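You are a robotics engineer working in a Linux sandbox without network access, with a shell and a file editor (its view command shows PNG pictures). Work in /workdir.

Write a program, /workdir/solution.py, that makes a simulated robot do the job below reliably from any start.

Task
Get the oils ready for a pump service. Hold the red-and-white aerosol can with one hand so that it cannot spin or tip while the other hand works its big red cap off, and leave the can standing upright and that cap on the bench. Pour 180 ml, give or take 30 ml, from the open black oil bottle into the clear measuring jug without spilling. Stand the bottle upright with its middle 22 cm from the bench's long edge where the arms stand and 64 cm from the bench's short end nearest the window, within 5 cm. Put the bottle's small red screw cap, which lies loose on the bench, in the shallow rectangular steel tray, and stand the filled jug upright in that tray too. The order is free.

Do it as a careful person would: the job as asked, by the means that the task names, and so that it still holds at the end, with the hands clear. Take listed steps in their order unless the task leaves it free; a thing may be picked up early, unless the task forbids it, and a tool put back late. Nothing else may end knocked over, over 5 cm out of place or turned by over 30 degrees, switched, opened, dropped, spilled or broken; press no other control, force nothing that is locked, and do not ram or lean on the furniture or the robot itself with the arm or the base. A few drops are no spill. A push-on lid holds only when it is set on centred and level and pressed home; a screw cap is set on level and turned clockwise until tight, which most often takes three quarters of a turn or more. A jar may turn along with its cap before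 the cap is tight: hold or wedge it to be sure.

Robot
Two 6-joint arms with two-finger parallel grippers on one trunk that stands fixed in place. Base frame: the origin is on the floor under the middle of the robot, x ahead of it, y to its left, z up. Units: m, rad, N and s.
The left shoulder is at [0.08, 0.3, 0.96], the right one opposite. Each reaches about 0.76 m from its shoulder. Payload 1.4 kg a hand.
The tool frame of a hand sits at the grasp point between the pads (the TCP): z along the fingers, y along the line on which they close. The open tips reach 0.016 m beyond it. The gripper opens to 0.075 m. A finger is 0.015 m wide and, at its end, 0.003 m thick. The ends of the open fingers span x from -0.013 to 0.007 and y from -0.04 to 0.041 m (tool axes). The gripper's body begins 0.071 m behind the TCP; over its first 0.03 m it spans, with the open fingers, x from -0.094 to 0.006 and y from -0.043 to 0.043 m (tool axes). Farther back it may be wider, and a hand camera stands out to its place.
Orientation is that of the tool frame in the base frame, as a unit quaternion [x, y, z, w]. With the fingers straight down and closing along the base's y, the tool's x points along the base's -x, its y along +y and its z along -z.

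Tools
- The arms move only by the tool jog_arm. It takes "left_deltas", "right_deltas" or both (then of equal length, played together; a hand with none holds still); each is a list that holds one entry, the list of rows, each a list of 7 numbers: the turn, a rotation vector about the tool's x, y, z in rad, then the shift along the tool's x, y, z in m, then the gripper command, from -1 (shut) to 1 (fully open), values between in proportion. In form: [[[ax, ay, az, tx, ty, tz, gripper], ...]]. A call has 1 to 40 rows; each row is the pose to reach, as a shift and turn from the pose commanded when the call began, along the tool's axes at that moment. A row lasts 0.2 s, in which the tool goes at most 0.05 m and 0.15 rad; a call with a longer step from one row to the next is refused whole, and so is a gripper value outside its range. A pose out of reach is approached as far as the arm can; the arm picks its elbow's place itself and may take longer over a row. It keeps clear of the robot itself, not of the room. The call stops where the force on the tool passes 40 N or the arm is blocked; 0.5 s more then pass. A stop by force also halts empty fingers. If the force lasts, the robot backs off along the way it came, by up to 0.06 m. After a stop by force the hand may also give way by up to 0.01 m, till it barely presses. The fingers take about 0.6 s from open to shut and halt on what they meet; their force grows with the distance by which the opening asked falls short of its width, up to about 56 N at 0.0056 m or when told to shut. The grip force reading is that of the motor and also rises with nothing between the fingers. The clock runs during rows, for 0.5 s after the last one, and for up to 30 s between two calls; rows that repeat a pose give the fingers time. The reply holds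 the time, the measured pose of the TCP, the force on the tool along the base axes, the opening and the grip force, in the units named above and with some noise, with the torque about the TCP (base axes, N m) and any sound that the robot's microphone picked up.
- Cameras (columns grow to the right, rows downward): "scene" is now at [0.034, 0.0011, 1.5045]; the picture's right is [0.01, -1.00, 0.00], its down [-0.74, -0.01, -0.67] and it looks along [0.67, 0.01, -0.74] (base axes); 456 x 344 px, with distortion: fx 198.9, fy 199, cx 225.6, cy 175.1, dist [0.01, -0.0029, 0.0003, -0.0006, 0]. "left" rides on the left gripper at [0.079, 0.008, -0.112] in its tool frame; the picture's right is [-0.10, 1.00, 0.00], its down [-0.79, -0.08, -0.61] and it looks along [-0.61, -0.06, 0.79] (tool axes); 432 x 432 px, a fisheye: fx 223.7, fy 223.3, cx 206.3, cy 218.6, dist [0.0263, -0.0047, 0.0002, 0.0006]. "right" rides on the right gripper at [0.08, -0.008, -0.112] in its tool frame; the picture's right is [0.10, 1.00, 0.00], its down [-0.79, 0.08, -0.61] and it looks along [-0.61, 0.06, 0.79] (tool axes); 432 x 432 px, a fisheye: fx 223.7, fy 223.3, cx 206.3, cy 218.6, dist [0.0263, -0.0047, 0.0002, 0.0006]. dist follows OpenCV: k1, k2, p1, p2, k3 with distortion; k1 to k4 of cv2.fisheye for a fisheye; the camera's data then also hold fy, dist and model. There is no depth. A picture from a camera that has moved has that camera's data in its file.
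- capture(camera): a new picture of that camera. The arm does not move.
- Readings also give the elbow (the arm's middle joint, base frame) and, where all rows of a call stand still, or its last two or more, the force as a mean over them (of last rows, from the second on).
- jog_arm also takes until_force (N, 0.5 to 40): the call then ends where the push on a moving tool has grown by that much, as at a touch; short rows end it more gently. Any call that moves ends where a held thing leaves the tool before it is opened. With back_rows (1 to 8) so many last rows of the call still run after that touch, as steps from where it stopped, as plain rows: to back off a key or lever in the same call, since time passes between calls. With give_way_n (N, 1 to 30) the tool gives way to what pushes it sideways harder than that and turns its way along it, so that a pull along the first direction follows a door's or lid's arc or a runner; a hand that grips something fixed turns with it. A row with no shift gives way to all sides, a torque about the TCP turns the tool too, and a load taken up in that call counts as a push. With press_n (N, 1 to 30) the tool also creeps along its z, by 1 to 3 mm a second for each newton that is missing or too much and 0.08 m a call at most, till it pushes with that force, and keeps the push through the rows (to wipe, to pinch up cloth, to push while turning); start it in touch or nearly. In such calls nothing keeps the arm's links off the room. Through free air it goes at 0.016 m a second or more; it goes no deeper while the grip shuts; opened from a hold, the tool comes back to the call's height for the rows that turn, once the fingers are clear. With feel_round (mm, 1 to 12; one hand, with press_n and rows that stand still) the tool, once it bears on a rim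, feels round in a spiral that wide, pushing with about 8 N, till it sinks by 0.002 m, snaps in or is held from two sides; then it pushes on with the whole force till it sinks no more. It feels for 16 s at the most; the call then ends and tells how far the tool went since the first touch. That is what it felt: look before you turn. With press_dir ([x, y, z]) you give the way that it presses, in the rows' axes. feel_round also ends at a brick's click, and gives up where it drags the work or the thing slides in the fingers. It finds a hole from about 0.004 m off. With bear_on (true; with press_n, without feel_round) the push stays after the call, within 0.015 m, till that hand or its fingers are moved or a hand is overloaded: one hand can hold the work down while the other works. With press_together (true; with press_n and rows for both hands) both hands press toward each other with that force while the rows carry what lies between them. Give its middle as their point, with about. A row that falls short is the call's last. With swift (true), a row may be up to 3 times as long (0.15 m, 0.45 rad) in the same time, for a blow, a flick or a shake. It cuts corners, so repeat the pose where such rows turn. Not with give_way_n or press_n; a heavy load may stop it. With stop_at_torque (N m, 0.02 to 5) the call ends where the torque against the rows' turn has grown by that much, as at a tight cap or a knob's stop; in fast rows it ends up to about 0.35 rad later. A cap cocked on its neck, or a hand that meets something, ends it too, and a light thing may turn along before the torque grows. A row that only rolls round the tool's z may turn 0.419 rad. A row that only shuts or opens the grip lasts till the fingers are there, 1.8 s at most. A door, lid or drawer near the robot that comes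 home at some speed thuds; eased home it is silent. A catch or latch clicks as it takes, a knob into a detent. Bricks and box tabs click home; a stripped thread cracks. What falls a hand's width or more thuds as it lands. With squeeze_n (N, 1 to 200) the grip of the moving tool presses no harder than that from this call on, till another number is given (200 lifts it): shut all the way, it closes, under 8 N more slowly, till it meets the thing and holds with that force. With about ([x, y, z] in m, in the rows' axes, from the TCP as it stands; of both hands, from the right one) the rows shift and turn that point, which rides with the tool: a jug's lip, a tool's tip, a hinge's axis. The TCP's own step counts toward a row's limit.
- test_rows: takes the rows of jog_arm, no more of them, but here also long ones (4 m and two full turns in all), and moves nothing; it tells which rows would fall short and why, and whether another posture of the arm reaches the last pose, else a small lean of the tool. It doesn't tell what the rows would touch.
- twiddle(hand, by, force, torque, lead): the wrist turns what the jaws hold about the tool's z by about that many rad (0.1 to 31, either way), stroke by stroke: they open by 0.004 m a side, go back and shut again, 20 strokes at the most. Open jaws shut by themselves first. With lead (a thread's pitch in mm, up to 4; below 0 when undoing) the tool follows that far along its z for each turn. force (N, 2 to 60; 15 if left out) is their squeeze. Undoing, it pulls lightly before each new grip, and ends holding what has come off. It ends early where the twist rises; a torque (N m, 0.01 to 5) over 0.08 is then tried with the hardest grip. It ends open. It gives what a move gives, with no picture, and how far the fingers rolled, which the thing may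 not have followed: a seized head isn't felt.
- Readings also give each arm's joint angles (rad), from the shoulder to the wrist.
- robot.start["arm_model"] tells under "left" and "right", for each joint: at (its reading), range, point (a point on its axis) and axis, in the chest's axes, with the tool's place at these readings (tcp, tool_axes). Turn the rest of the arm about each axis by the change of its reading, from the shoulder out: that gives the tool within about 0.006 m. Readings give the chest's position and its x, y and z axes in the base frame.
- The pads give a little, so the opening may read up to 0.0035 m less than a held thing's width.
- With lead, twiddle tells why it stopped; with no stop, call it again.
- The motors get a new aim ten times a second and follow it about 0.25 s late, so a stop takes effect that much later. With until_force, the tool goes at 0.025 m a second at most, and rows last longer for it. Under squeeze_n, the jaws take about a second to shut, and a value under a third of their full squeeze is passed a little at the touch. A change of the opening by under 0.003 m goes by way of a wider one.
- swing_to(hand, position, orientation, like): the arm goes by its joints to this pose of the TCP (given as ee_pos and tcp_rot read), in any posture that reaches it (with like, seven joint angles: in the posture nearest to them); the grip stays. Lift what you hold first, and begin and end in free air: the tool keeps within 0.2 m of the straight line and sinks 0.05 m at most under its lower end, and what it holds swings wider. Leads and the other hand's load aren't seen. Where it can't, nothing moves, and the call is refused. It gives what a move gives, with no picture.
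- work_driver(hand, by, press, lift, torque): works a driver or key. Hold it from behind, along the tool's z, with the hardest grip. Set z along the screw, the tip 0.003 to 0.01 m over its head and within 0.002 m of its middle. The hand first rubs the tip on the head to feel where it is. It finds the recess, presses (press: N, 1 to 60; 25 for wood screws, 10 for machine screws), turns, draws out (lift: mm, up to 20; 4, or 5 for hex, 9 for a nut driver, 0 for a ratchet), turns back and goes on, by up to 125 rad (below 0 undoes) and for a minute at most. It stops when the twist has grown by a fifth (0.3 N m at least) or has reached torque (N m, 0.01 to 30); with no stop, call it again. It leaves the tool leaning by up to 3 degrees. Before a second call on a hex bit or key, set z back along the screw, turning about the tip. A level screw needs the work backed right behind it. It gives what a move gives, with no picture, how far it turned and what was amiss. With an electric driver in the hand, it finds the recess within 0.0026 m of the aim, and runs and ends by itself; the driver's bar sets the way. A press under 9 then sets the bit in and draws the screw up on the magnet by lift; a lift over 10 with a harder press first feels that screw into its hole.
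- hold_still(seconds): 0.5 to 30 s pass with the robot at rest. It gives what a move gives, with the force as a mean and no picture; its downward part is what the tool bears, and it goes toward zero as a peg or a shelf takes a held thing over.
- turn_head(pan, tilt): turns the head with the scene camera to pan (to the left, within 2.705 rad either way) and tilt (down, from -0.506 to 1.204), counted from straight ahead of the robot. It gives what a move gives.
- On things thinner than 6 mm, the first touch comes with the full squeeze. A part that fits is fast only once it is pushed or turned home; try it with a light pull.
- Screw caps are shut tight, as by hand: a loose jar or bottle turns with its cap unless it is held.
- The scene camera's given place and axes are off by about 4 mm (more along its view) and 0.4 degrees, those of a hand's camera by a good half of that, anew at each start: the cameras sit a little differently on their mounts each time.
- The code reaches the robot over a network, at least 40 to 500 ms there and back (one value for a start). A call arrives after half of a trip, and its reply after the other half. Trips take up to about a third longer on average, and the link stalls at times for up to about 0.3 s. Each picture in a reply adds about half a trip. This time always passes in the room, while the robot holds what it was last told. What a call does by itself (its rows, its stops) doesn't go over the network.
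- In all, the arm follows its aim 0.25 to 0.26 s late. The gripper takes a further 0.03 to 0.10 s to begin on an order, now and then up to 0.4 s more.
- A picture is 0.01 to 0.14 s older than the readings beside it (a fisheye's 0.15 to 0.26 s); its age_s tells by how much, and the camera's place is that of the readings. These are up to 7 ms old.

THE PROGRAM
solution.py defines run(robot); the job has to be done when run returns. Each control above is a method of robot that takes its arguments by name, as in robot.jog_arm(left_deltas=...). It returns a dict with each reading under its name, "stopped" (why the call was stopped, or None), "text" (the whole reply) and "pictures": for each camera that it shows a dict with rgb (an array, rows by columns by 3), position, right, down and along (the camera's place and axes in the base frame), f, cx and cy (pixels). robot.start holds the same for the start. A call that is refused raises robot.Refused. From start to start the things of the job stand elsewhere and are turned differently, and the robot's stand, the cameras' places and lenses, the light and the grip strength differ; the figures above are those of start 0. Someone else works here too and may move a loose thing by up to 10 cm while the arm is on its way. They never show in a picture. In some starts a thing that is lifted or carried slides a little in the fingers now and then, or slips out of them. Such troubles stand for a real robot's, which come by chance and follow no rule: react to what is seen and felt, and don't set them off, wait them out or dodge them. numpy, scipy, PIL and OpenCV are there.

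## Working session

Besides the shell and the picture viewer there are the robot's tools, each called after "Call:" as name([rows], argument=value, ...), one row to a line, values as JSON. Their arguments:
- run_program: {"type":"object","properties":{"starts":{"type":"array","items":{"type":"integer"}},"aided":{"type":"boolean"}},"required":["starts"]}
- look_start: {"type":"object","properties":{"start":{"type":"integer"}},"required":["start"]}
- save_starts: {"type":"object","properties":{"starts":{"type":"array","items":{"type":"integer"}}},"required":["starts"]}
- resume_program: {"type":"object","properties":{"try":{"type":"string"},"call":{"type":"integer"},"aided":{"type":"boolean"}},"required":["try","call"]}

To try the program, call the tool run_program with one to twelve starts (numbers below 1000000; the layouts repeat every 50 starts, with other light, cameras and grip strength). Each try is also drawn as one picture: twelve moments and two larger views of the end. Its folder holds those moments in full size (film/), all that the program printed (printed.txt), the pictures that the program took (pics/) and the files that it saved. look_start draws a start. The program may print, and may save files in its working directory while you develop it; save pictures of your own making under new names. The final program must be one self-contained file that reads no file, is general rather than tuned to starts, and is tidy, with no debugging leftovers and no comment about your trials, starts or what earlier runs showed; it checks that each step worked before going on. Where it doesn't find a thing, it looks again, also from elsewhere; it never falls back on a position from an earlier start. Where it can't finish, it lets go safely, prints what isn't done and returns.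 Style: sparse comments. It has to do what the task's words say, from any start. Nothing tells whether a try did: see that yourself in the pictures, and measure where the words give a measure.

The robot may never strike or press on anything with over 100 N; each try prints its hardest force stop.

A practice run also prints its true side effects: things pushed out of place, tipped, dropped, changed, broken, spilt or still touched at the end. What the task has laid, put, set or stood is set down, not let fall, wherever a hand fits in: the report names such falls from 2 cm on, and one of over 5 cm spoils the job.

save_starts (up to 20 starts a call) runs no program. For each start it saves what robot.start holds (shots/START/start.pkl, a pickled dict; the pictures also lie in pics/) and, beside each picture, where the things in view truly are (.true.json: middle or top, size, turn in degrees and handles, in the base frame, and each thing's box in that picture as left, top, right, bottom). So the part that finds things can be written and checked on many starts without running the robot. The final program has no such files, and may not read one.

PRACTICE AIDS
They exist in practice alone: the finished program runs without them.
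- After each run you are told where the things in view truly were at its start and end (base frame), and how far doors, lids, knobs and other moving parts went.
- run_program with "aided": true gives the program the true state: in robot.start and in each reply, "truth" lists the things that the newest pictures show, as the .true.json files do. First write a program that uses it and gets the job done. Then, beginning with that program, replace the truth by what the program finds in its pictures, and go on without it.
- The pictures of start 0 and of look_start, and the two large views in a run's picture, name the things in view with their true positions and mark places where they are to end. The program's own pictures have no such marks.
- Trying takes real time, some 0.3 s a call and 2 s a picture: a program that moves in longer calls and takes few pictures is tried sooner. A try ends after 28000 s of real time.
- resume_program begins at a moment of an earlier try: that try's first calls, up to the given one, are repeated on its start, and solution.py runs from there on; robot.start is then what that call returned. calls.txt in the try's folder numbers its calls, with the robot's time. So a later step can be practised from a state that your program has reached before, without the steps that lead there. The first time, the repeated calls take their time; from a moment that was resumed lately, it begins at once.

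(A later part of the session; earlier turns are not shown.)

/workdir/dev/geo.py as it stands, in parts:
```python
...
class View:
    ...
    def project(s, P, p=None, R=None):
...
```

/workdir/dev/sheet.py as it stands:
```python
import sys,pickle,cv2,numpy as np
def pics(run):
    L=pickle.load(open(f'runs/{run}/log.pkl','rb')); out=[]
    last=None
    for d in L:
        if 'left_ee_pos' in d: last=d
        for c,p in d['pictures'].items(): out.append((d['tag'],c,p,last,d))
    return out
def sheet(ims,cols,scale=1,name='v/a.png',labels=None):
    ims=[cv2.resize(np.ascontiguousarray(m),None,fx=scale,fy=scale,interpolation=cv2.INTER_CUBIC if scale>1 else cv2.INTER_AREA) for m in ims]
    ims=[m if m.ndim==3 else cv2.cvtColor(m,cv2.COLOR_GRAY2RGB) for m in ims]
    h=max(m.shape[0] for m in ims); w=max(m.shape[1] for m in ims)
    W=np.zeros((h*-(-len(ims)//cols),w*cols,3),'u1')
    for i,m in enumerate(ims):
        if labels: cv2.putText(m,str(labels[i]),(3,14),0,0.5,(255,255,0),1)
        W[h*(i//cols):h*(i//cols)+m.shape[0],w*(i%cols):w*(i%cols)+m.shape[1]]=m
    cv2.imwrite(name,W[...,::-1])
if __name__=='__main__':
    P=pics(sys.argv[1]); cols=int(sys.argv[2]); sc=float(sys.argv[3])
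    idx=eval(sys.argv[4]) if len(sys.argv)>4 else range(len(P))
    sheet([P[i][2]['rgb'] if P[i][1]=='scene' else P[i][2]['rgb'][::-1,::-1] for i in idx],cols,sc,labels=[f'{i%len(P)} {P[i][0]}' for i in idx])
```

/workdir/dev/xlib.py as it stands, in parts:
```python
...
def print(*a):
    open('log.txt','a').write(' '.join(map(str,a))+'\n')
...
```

View /workdir/v/b.png

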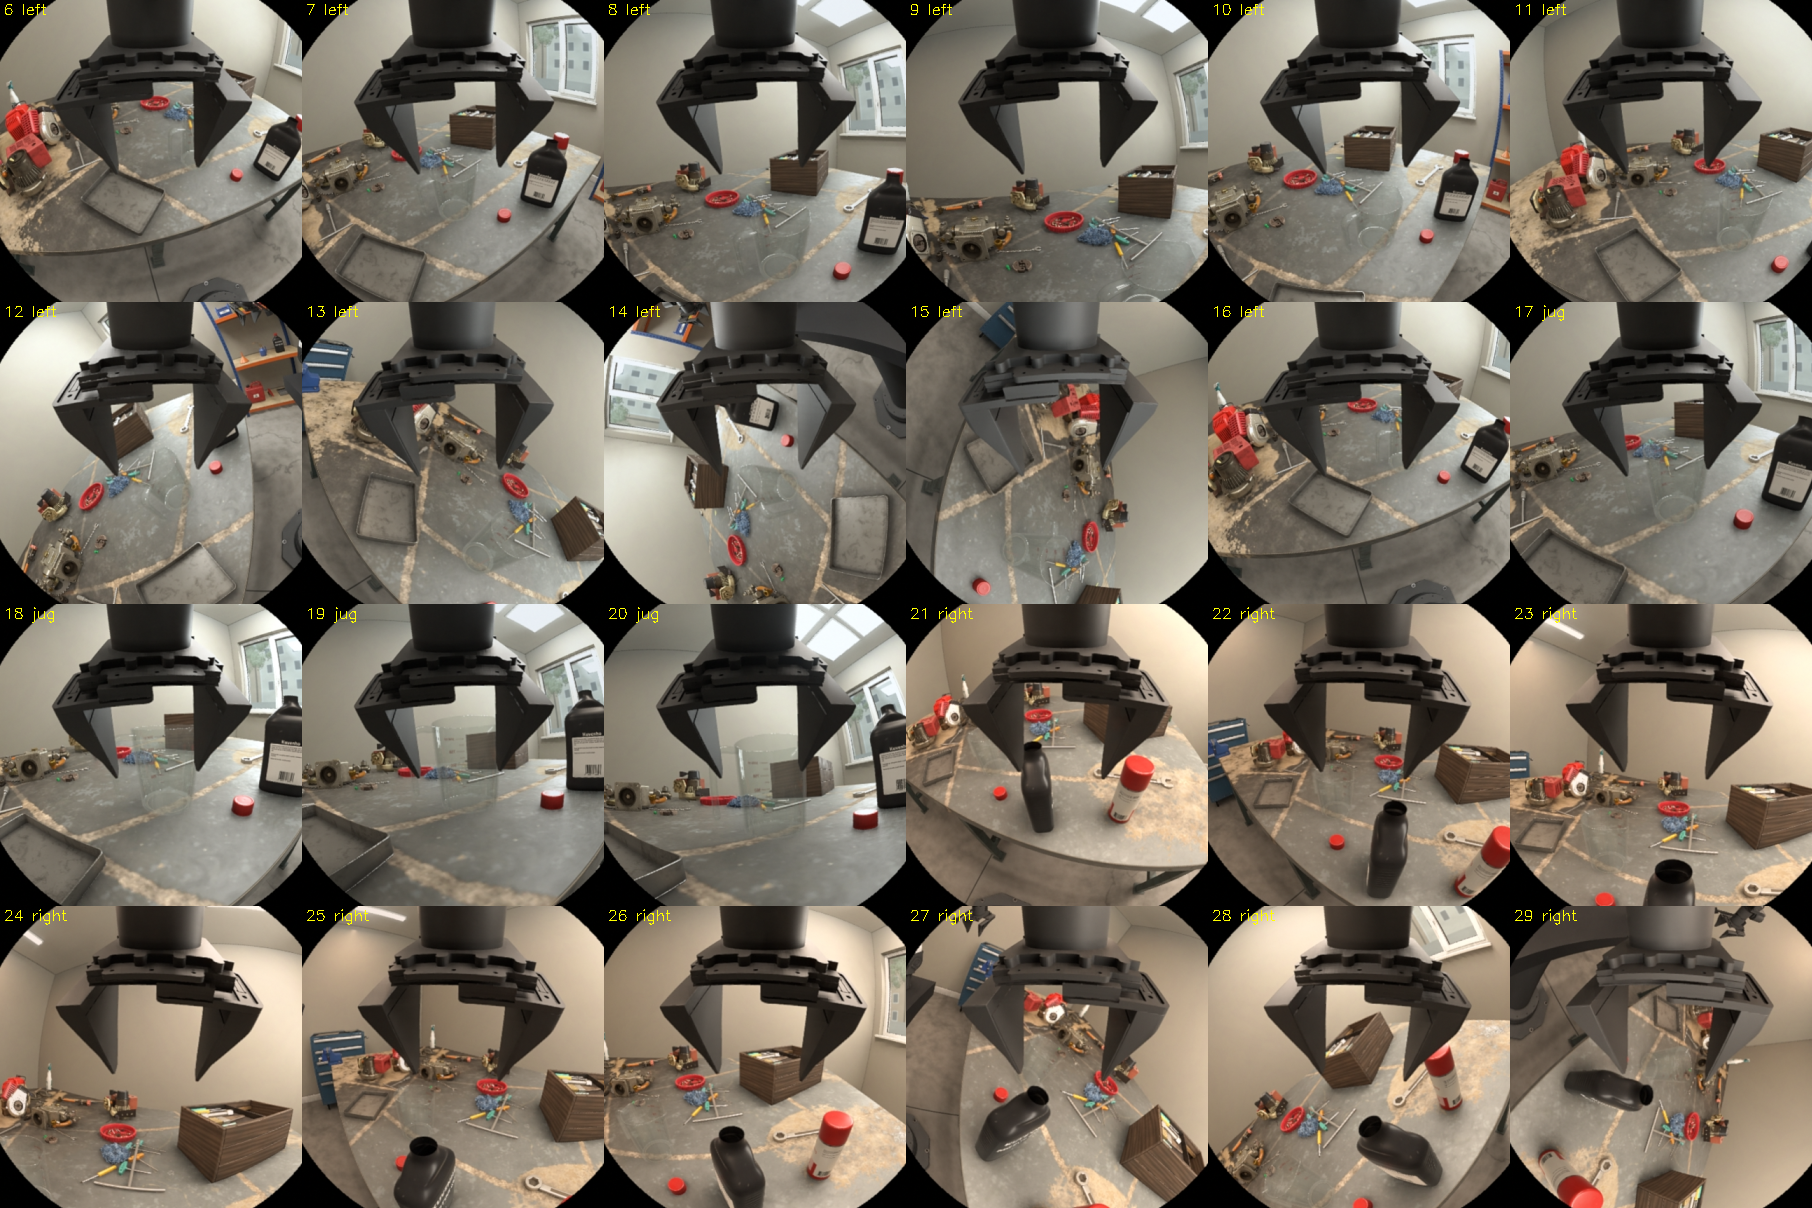

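View /workdir/v/a.png

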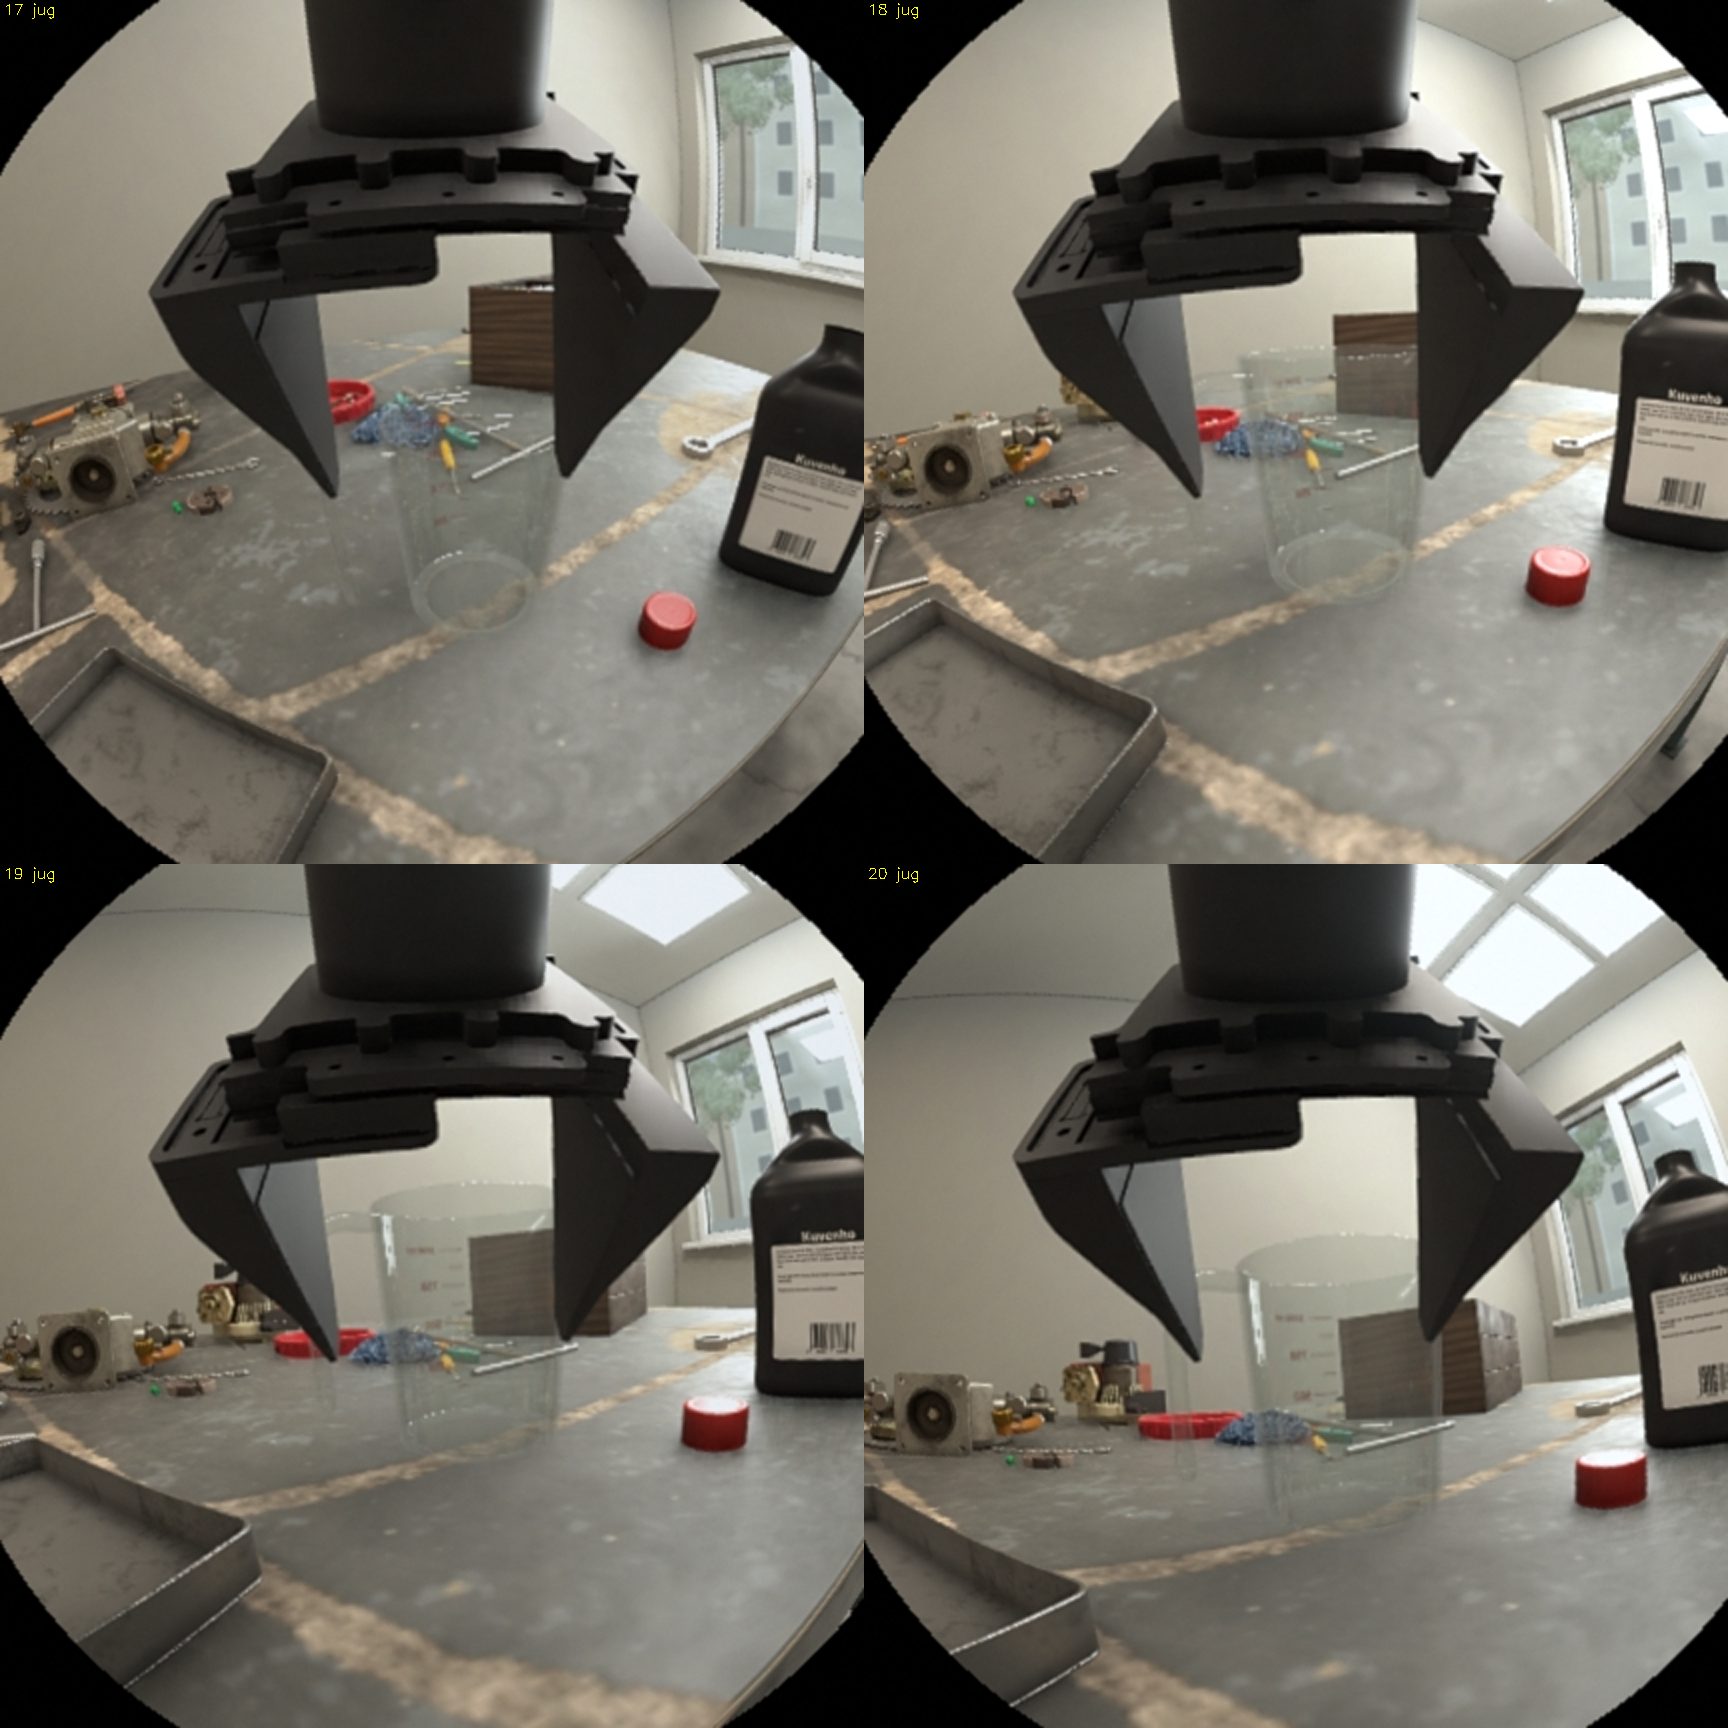

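```bash
cd /workdir; cat > dev/t4.py <<'E'
exec(open('dev/geo.py').read()); exec(open('dev/kin.py').read())
import sys; sys.path.insert(0,'dev')
from sheet import *
def ortho(v,z=0.78,res=0.001,x0=0.35,x1=0.85,y0=-0.1,y1=0.45):
    X,Y=np.meshgrid(np.arange(x1,x0,-res),np.arange(y1,y0,-res),indexing='ij')
    uv=v.project(np.stack([X,Y,np.full_like(X,z)],-1)).astype('f4')
    return cv2.remap(v.rgb.astype('f4'),uv[...,0],uv[...,1],cv2.INTER_CUBIC)
ims=[]
for s in (0,2,19,33):
    P=pics(f'005_start{s}')
    V=[View(p[2]) for p in P if p[0]=='scene']
    print([v.p for v in V],V[0].f)
    o=np.mean([ortho(v) for v in V],0)
    ims.append(np.clip((o-70)*2.5,0,255).astype('u1'))
sheet(ims,2,1.5)
E
python3 dev/t4.py
```

```text
[array([ 0.0187, -0.0274,  1.4916]), array([0.0211, 0.0207, 1.4916]), array([2.4200e-02, 2.0000e-04, 1.4916e+00])] [198.9 199. ]
[array([ 0.0187, -0.0275,  1.4918]), array([0.0212, 0.0207, 1.4918]), array([ 2.4300e-02, -1.0000e-04,  1.4918e+00])] [208.5 208.6]
[array([ 0.0189, -0.0275,  1.4918]), array([0.0213, 0.0207, 1.4918]), array([ 2.4500e-02, -1.0000e-04,  1.4918e+00])] [195.  195.1]
[array([ 0.0188, -0.0274,  1.4918]), array([0.0212, 0.0209, 1.4918]), array([2.4300e-02, 1.0000e-04, 1.4918e+00])] [220.8 220.9]
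```

View /workdir/v/a.png

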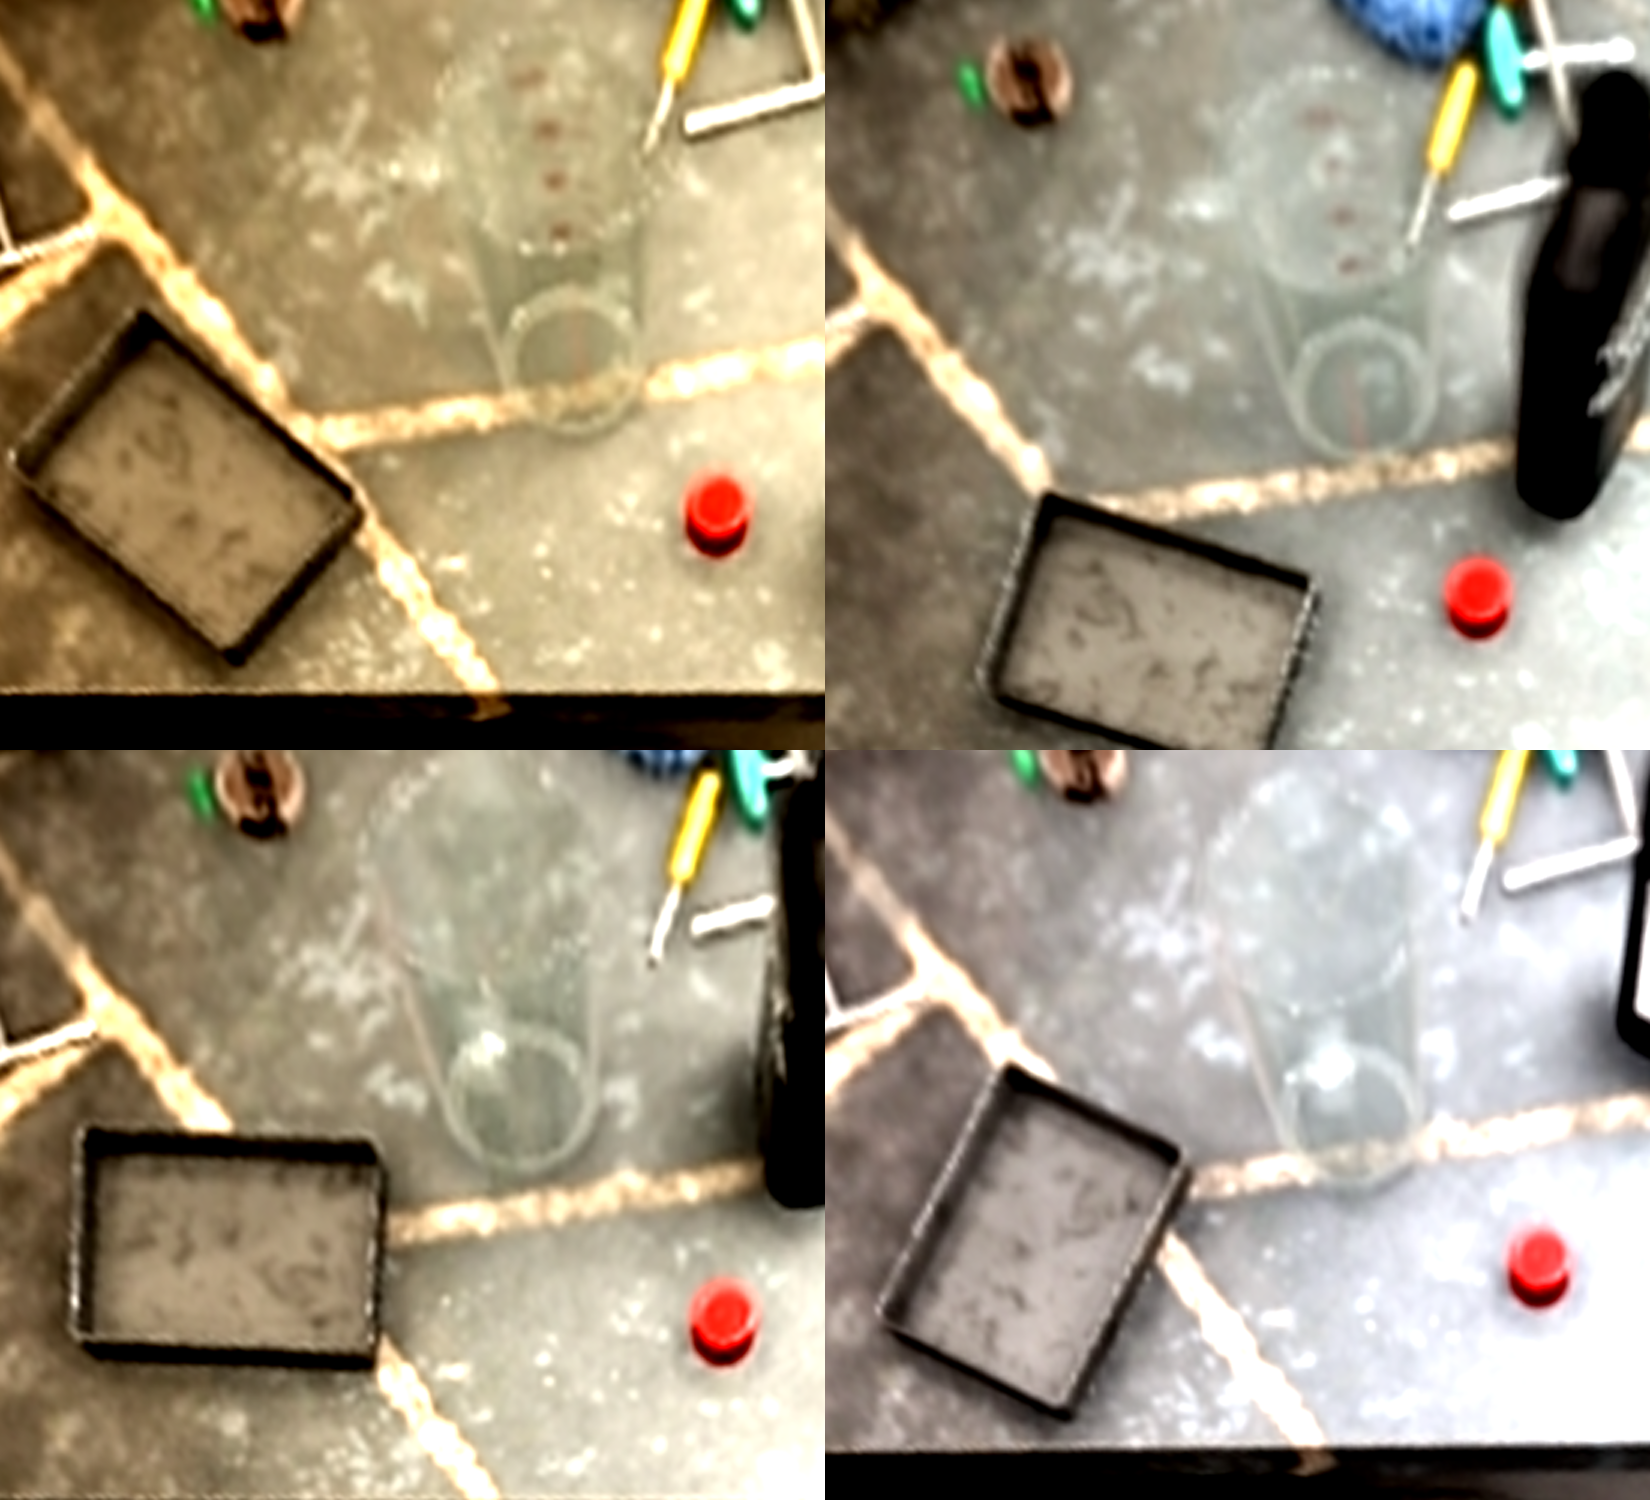

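```bash
cd /workdir; cat > dev/t5.py <<'E'
exec(open('dev/t4.py').read().split('ims=[]')[0])
def green(o):
    L=np.log(np.maximum(o,1)+4)
    a=L[...,1]-(L[...,0]+L[...,2])/2; b=L[...,0]-L[...,2]; c=L.mean(-1)
    A=np.stack([np.ones_like(a),b,c],-1).reshape(-1,3); w=np.ones(len(A),bool)
    for _ in range(5):
        k=np.linalg.lstsq(A[w],a.ravel()[w],rcond=None)[0]; r=a.ravel()-A@k; w=np.abs(r)<2.5*1.48*np.median(np.abs(r))
    print(k,np.median(np.abs(r)))
    return r.reshape(a.shape)
ims=[]
for s in (0,2,19,33):
    P=pics(f'005_start{s}')
    V=[View(p[2]) for p in P if p[0]=='scene']
    o=np.mean([ortho(v,res=0.0015,x1=0.9) for v in V],0)
    ims.append(np.clip(green(o)*4000+100,0,255).astype('u1'))
for s in (0,2,19,33):
    P=pics(f'005_start{s}')
    ims.append(np.clip(green(cv2.GaussianBlur(P[7][2]['rgb'].astype('f4'),(0,0),0.8))*4000+100,0,255).astype('u1')[::-1,::-1][60:,30:-30])
for s in (1,4,8,9):
    v=View(pickle.load(open(f'shots/{s}/start.pkl','rb'))['pictures']['scene'])
    ims.append(np.clip(green(ortho(v,res=0.0015,x1=0.9))*4000+100,0,255).astype('u1'))
sheet(ims,4,1.2)
E
python3 dev/t5.py
```

```text
[ 0.08322299 -0.02042573 -0.00797092] 0.0046881884
[-0.04060772  0.02218293  0.0114632 ] 0.00451738
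[0.01120603 0.01043202 0.00200177] 0.004288323
[-0.01314203 -0.00848005  0.0012956 ] 0.0037746476
[-0.00993118  0.03778978  0.0068991 ] 0.0061953226
[-0.00879957  0.05292733  0.00646733] 0.005779216
[-0.00553597  0.07135217  0.00367343] 0.0057716444
[-0.01227151  0.02940685  0.00166559] 0.007583809
[-0.06283435  0.04578815  0.01445155] 0.005048942
[0.01284396 0.01772255 0.00175464] 0.0058899354
[-0.08692199  0.03376859  0.01445167] 0.005098652
[-0.09149249  0.0451326   0.01742911] 0.005331452
```

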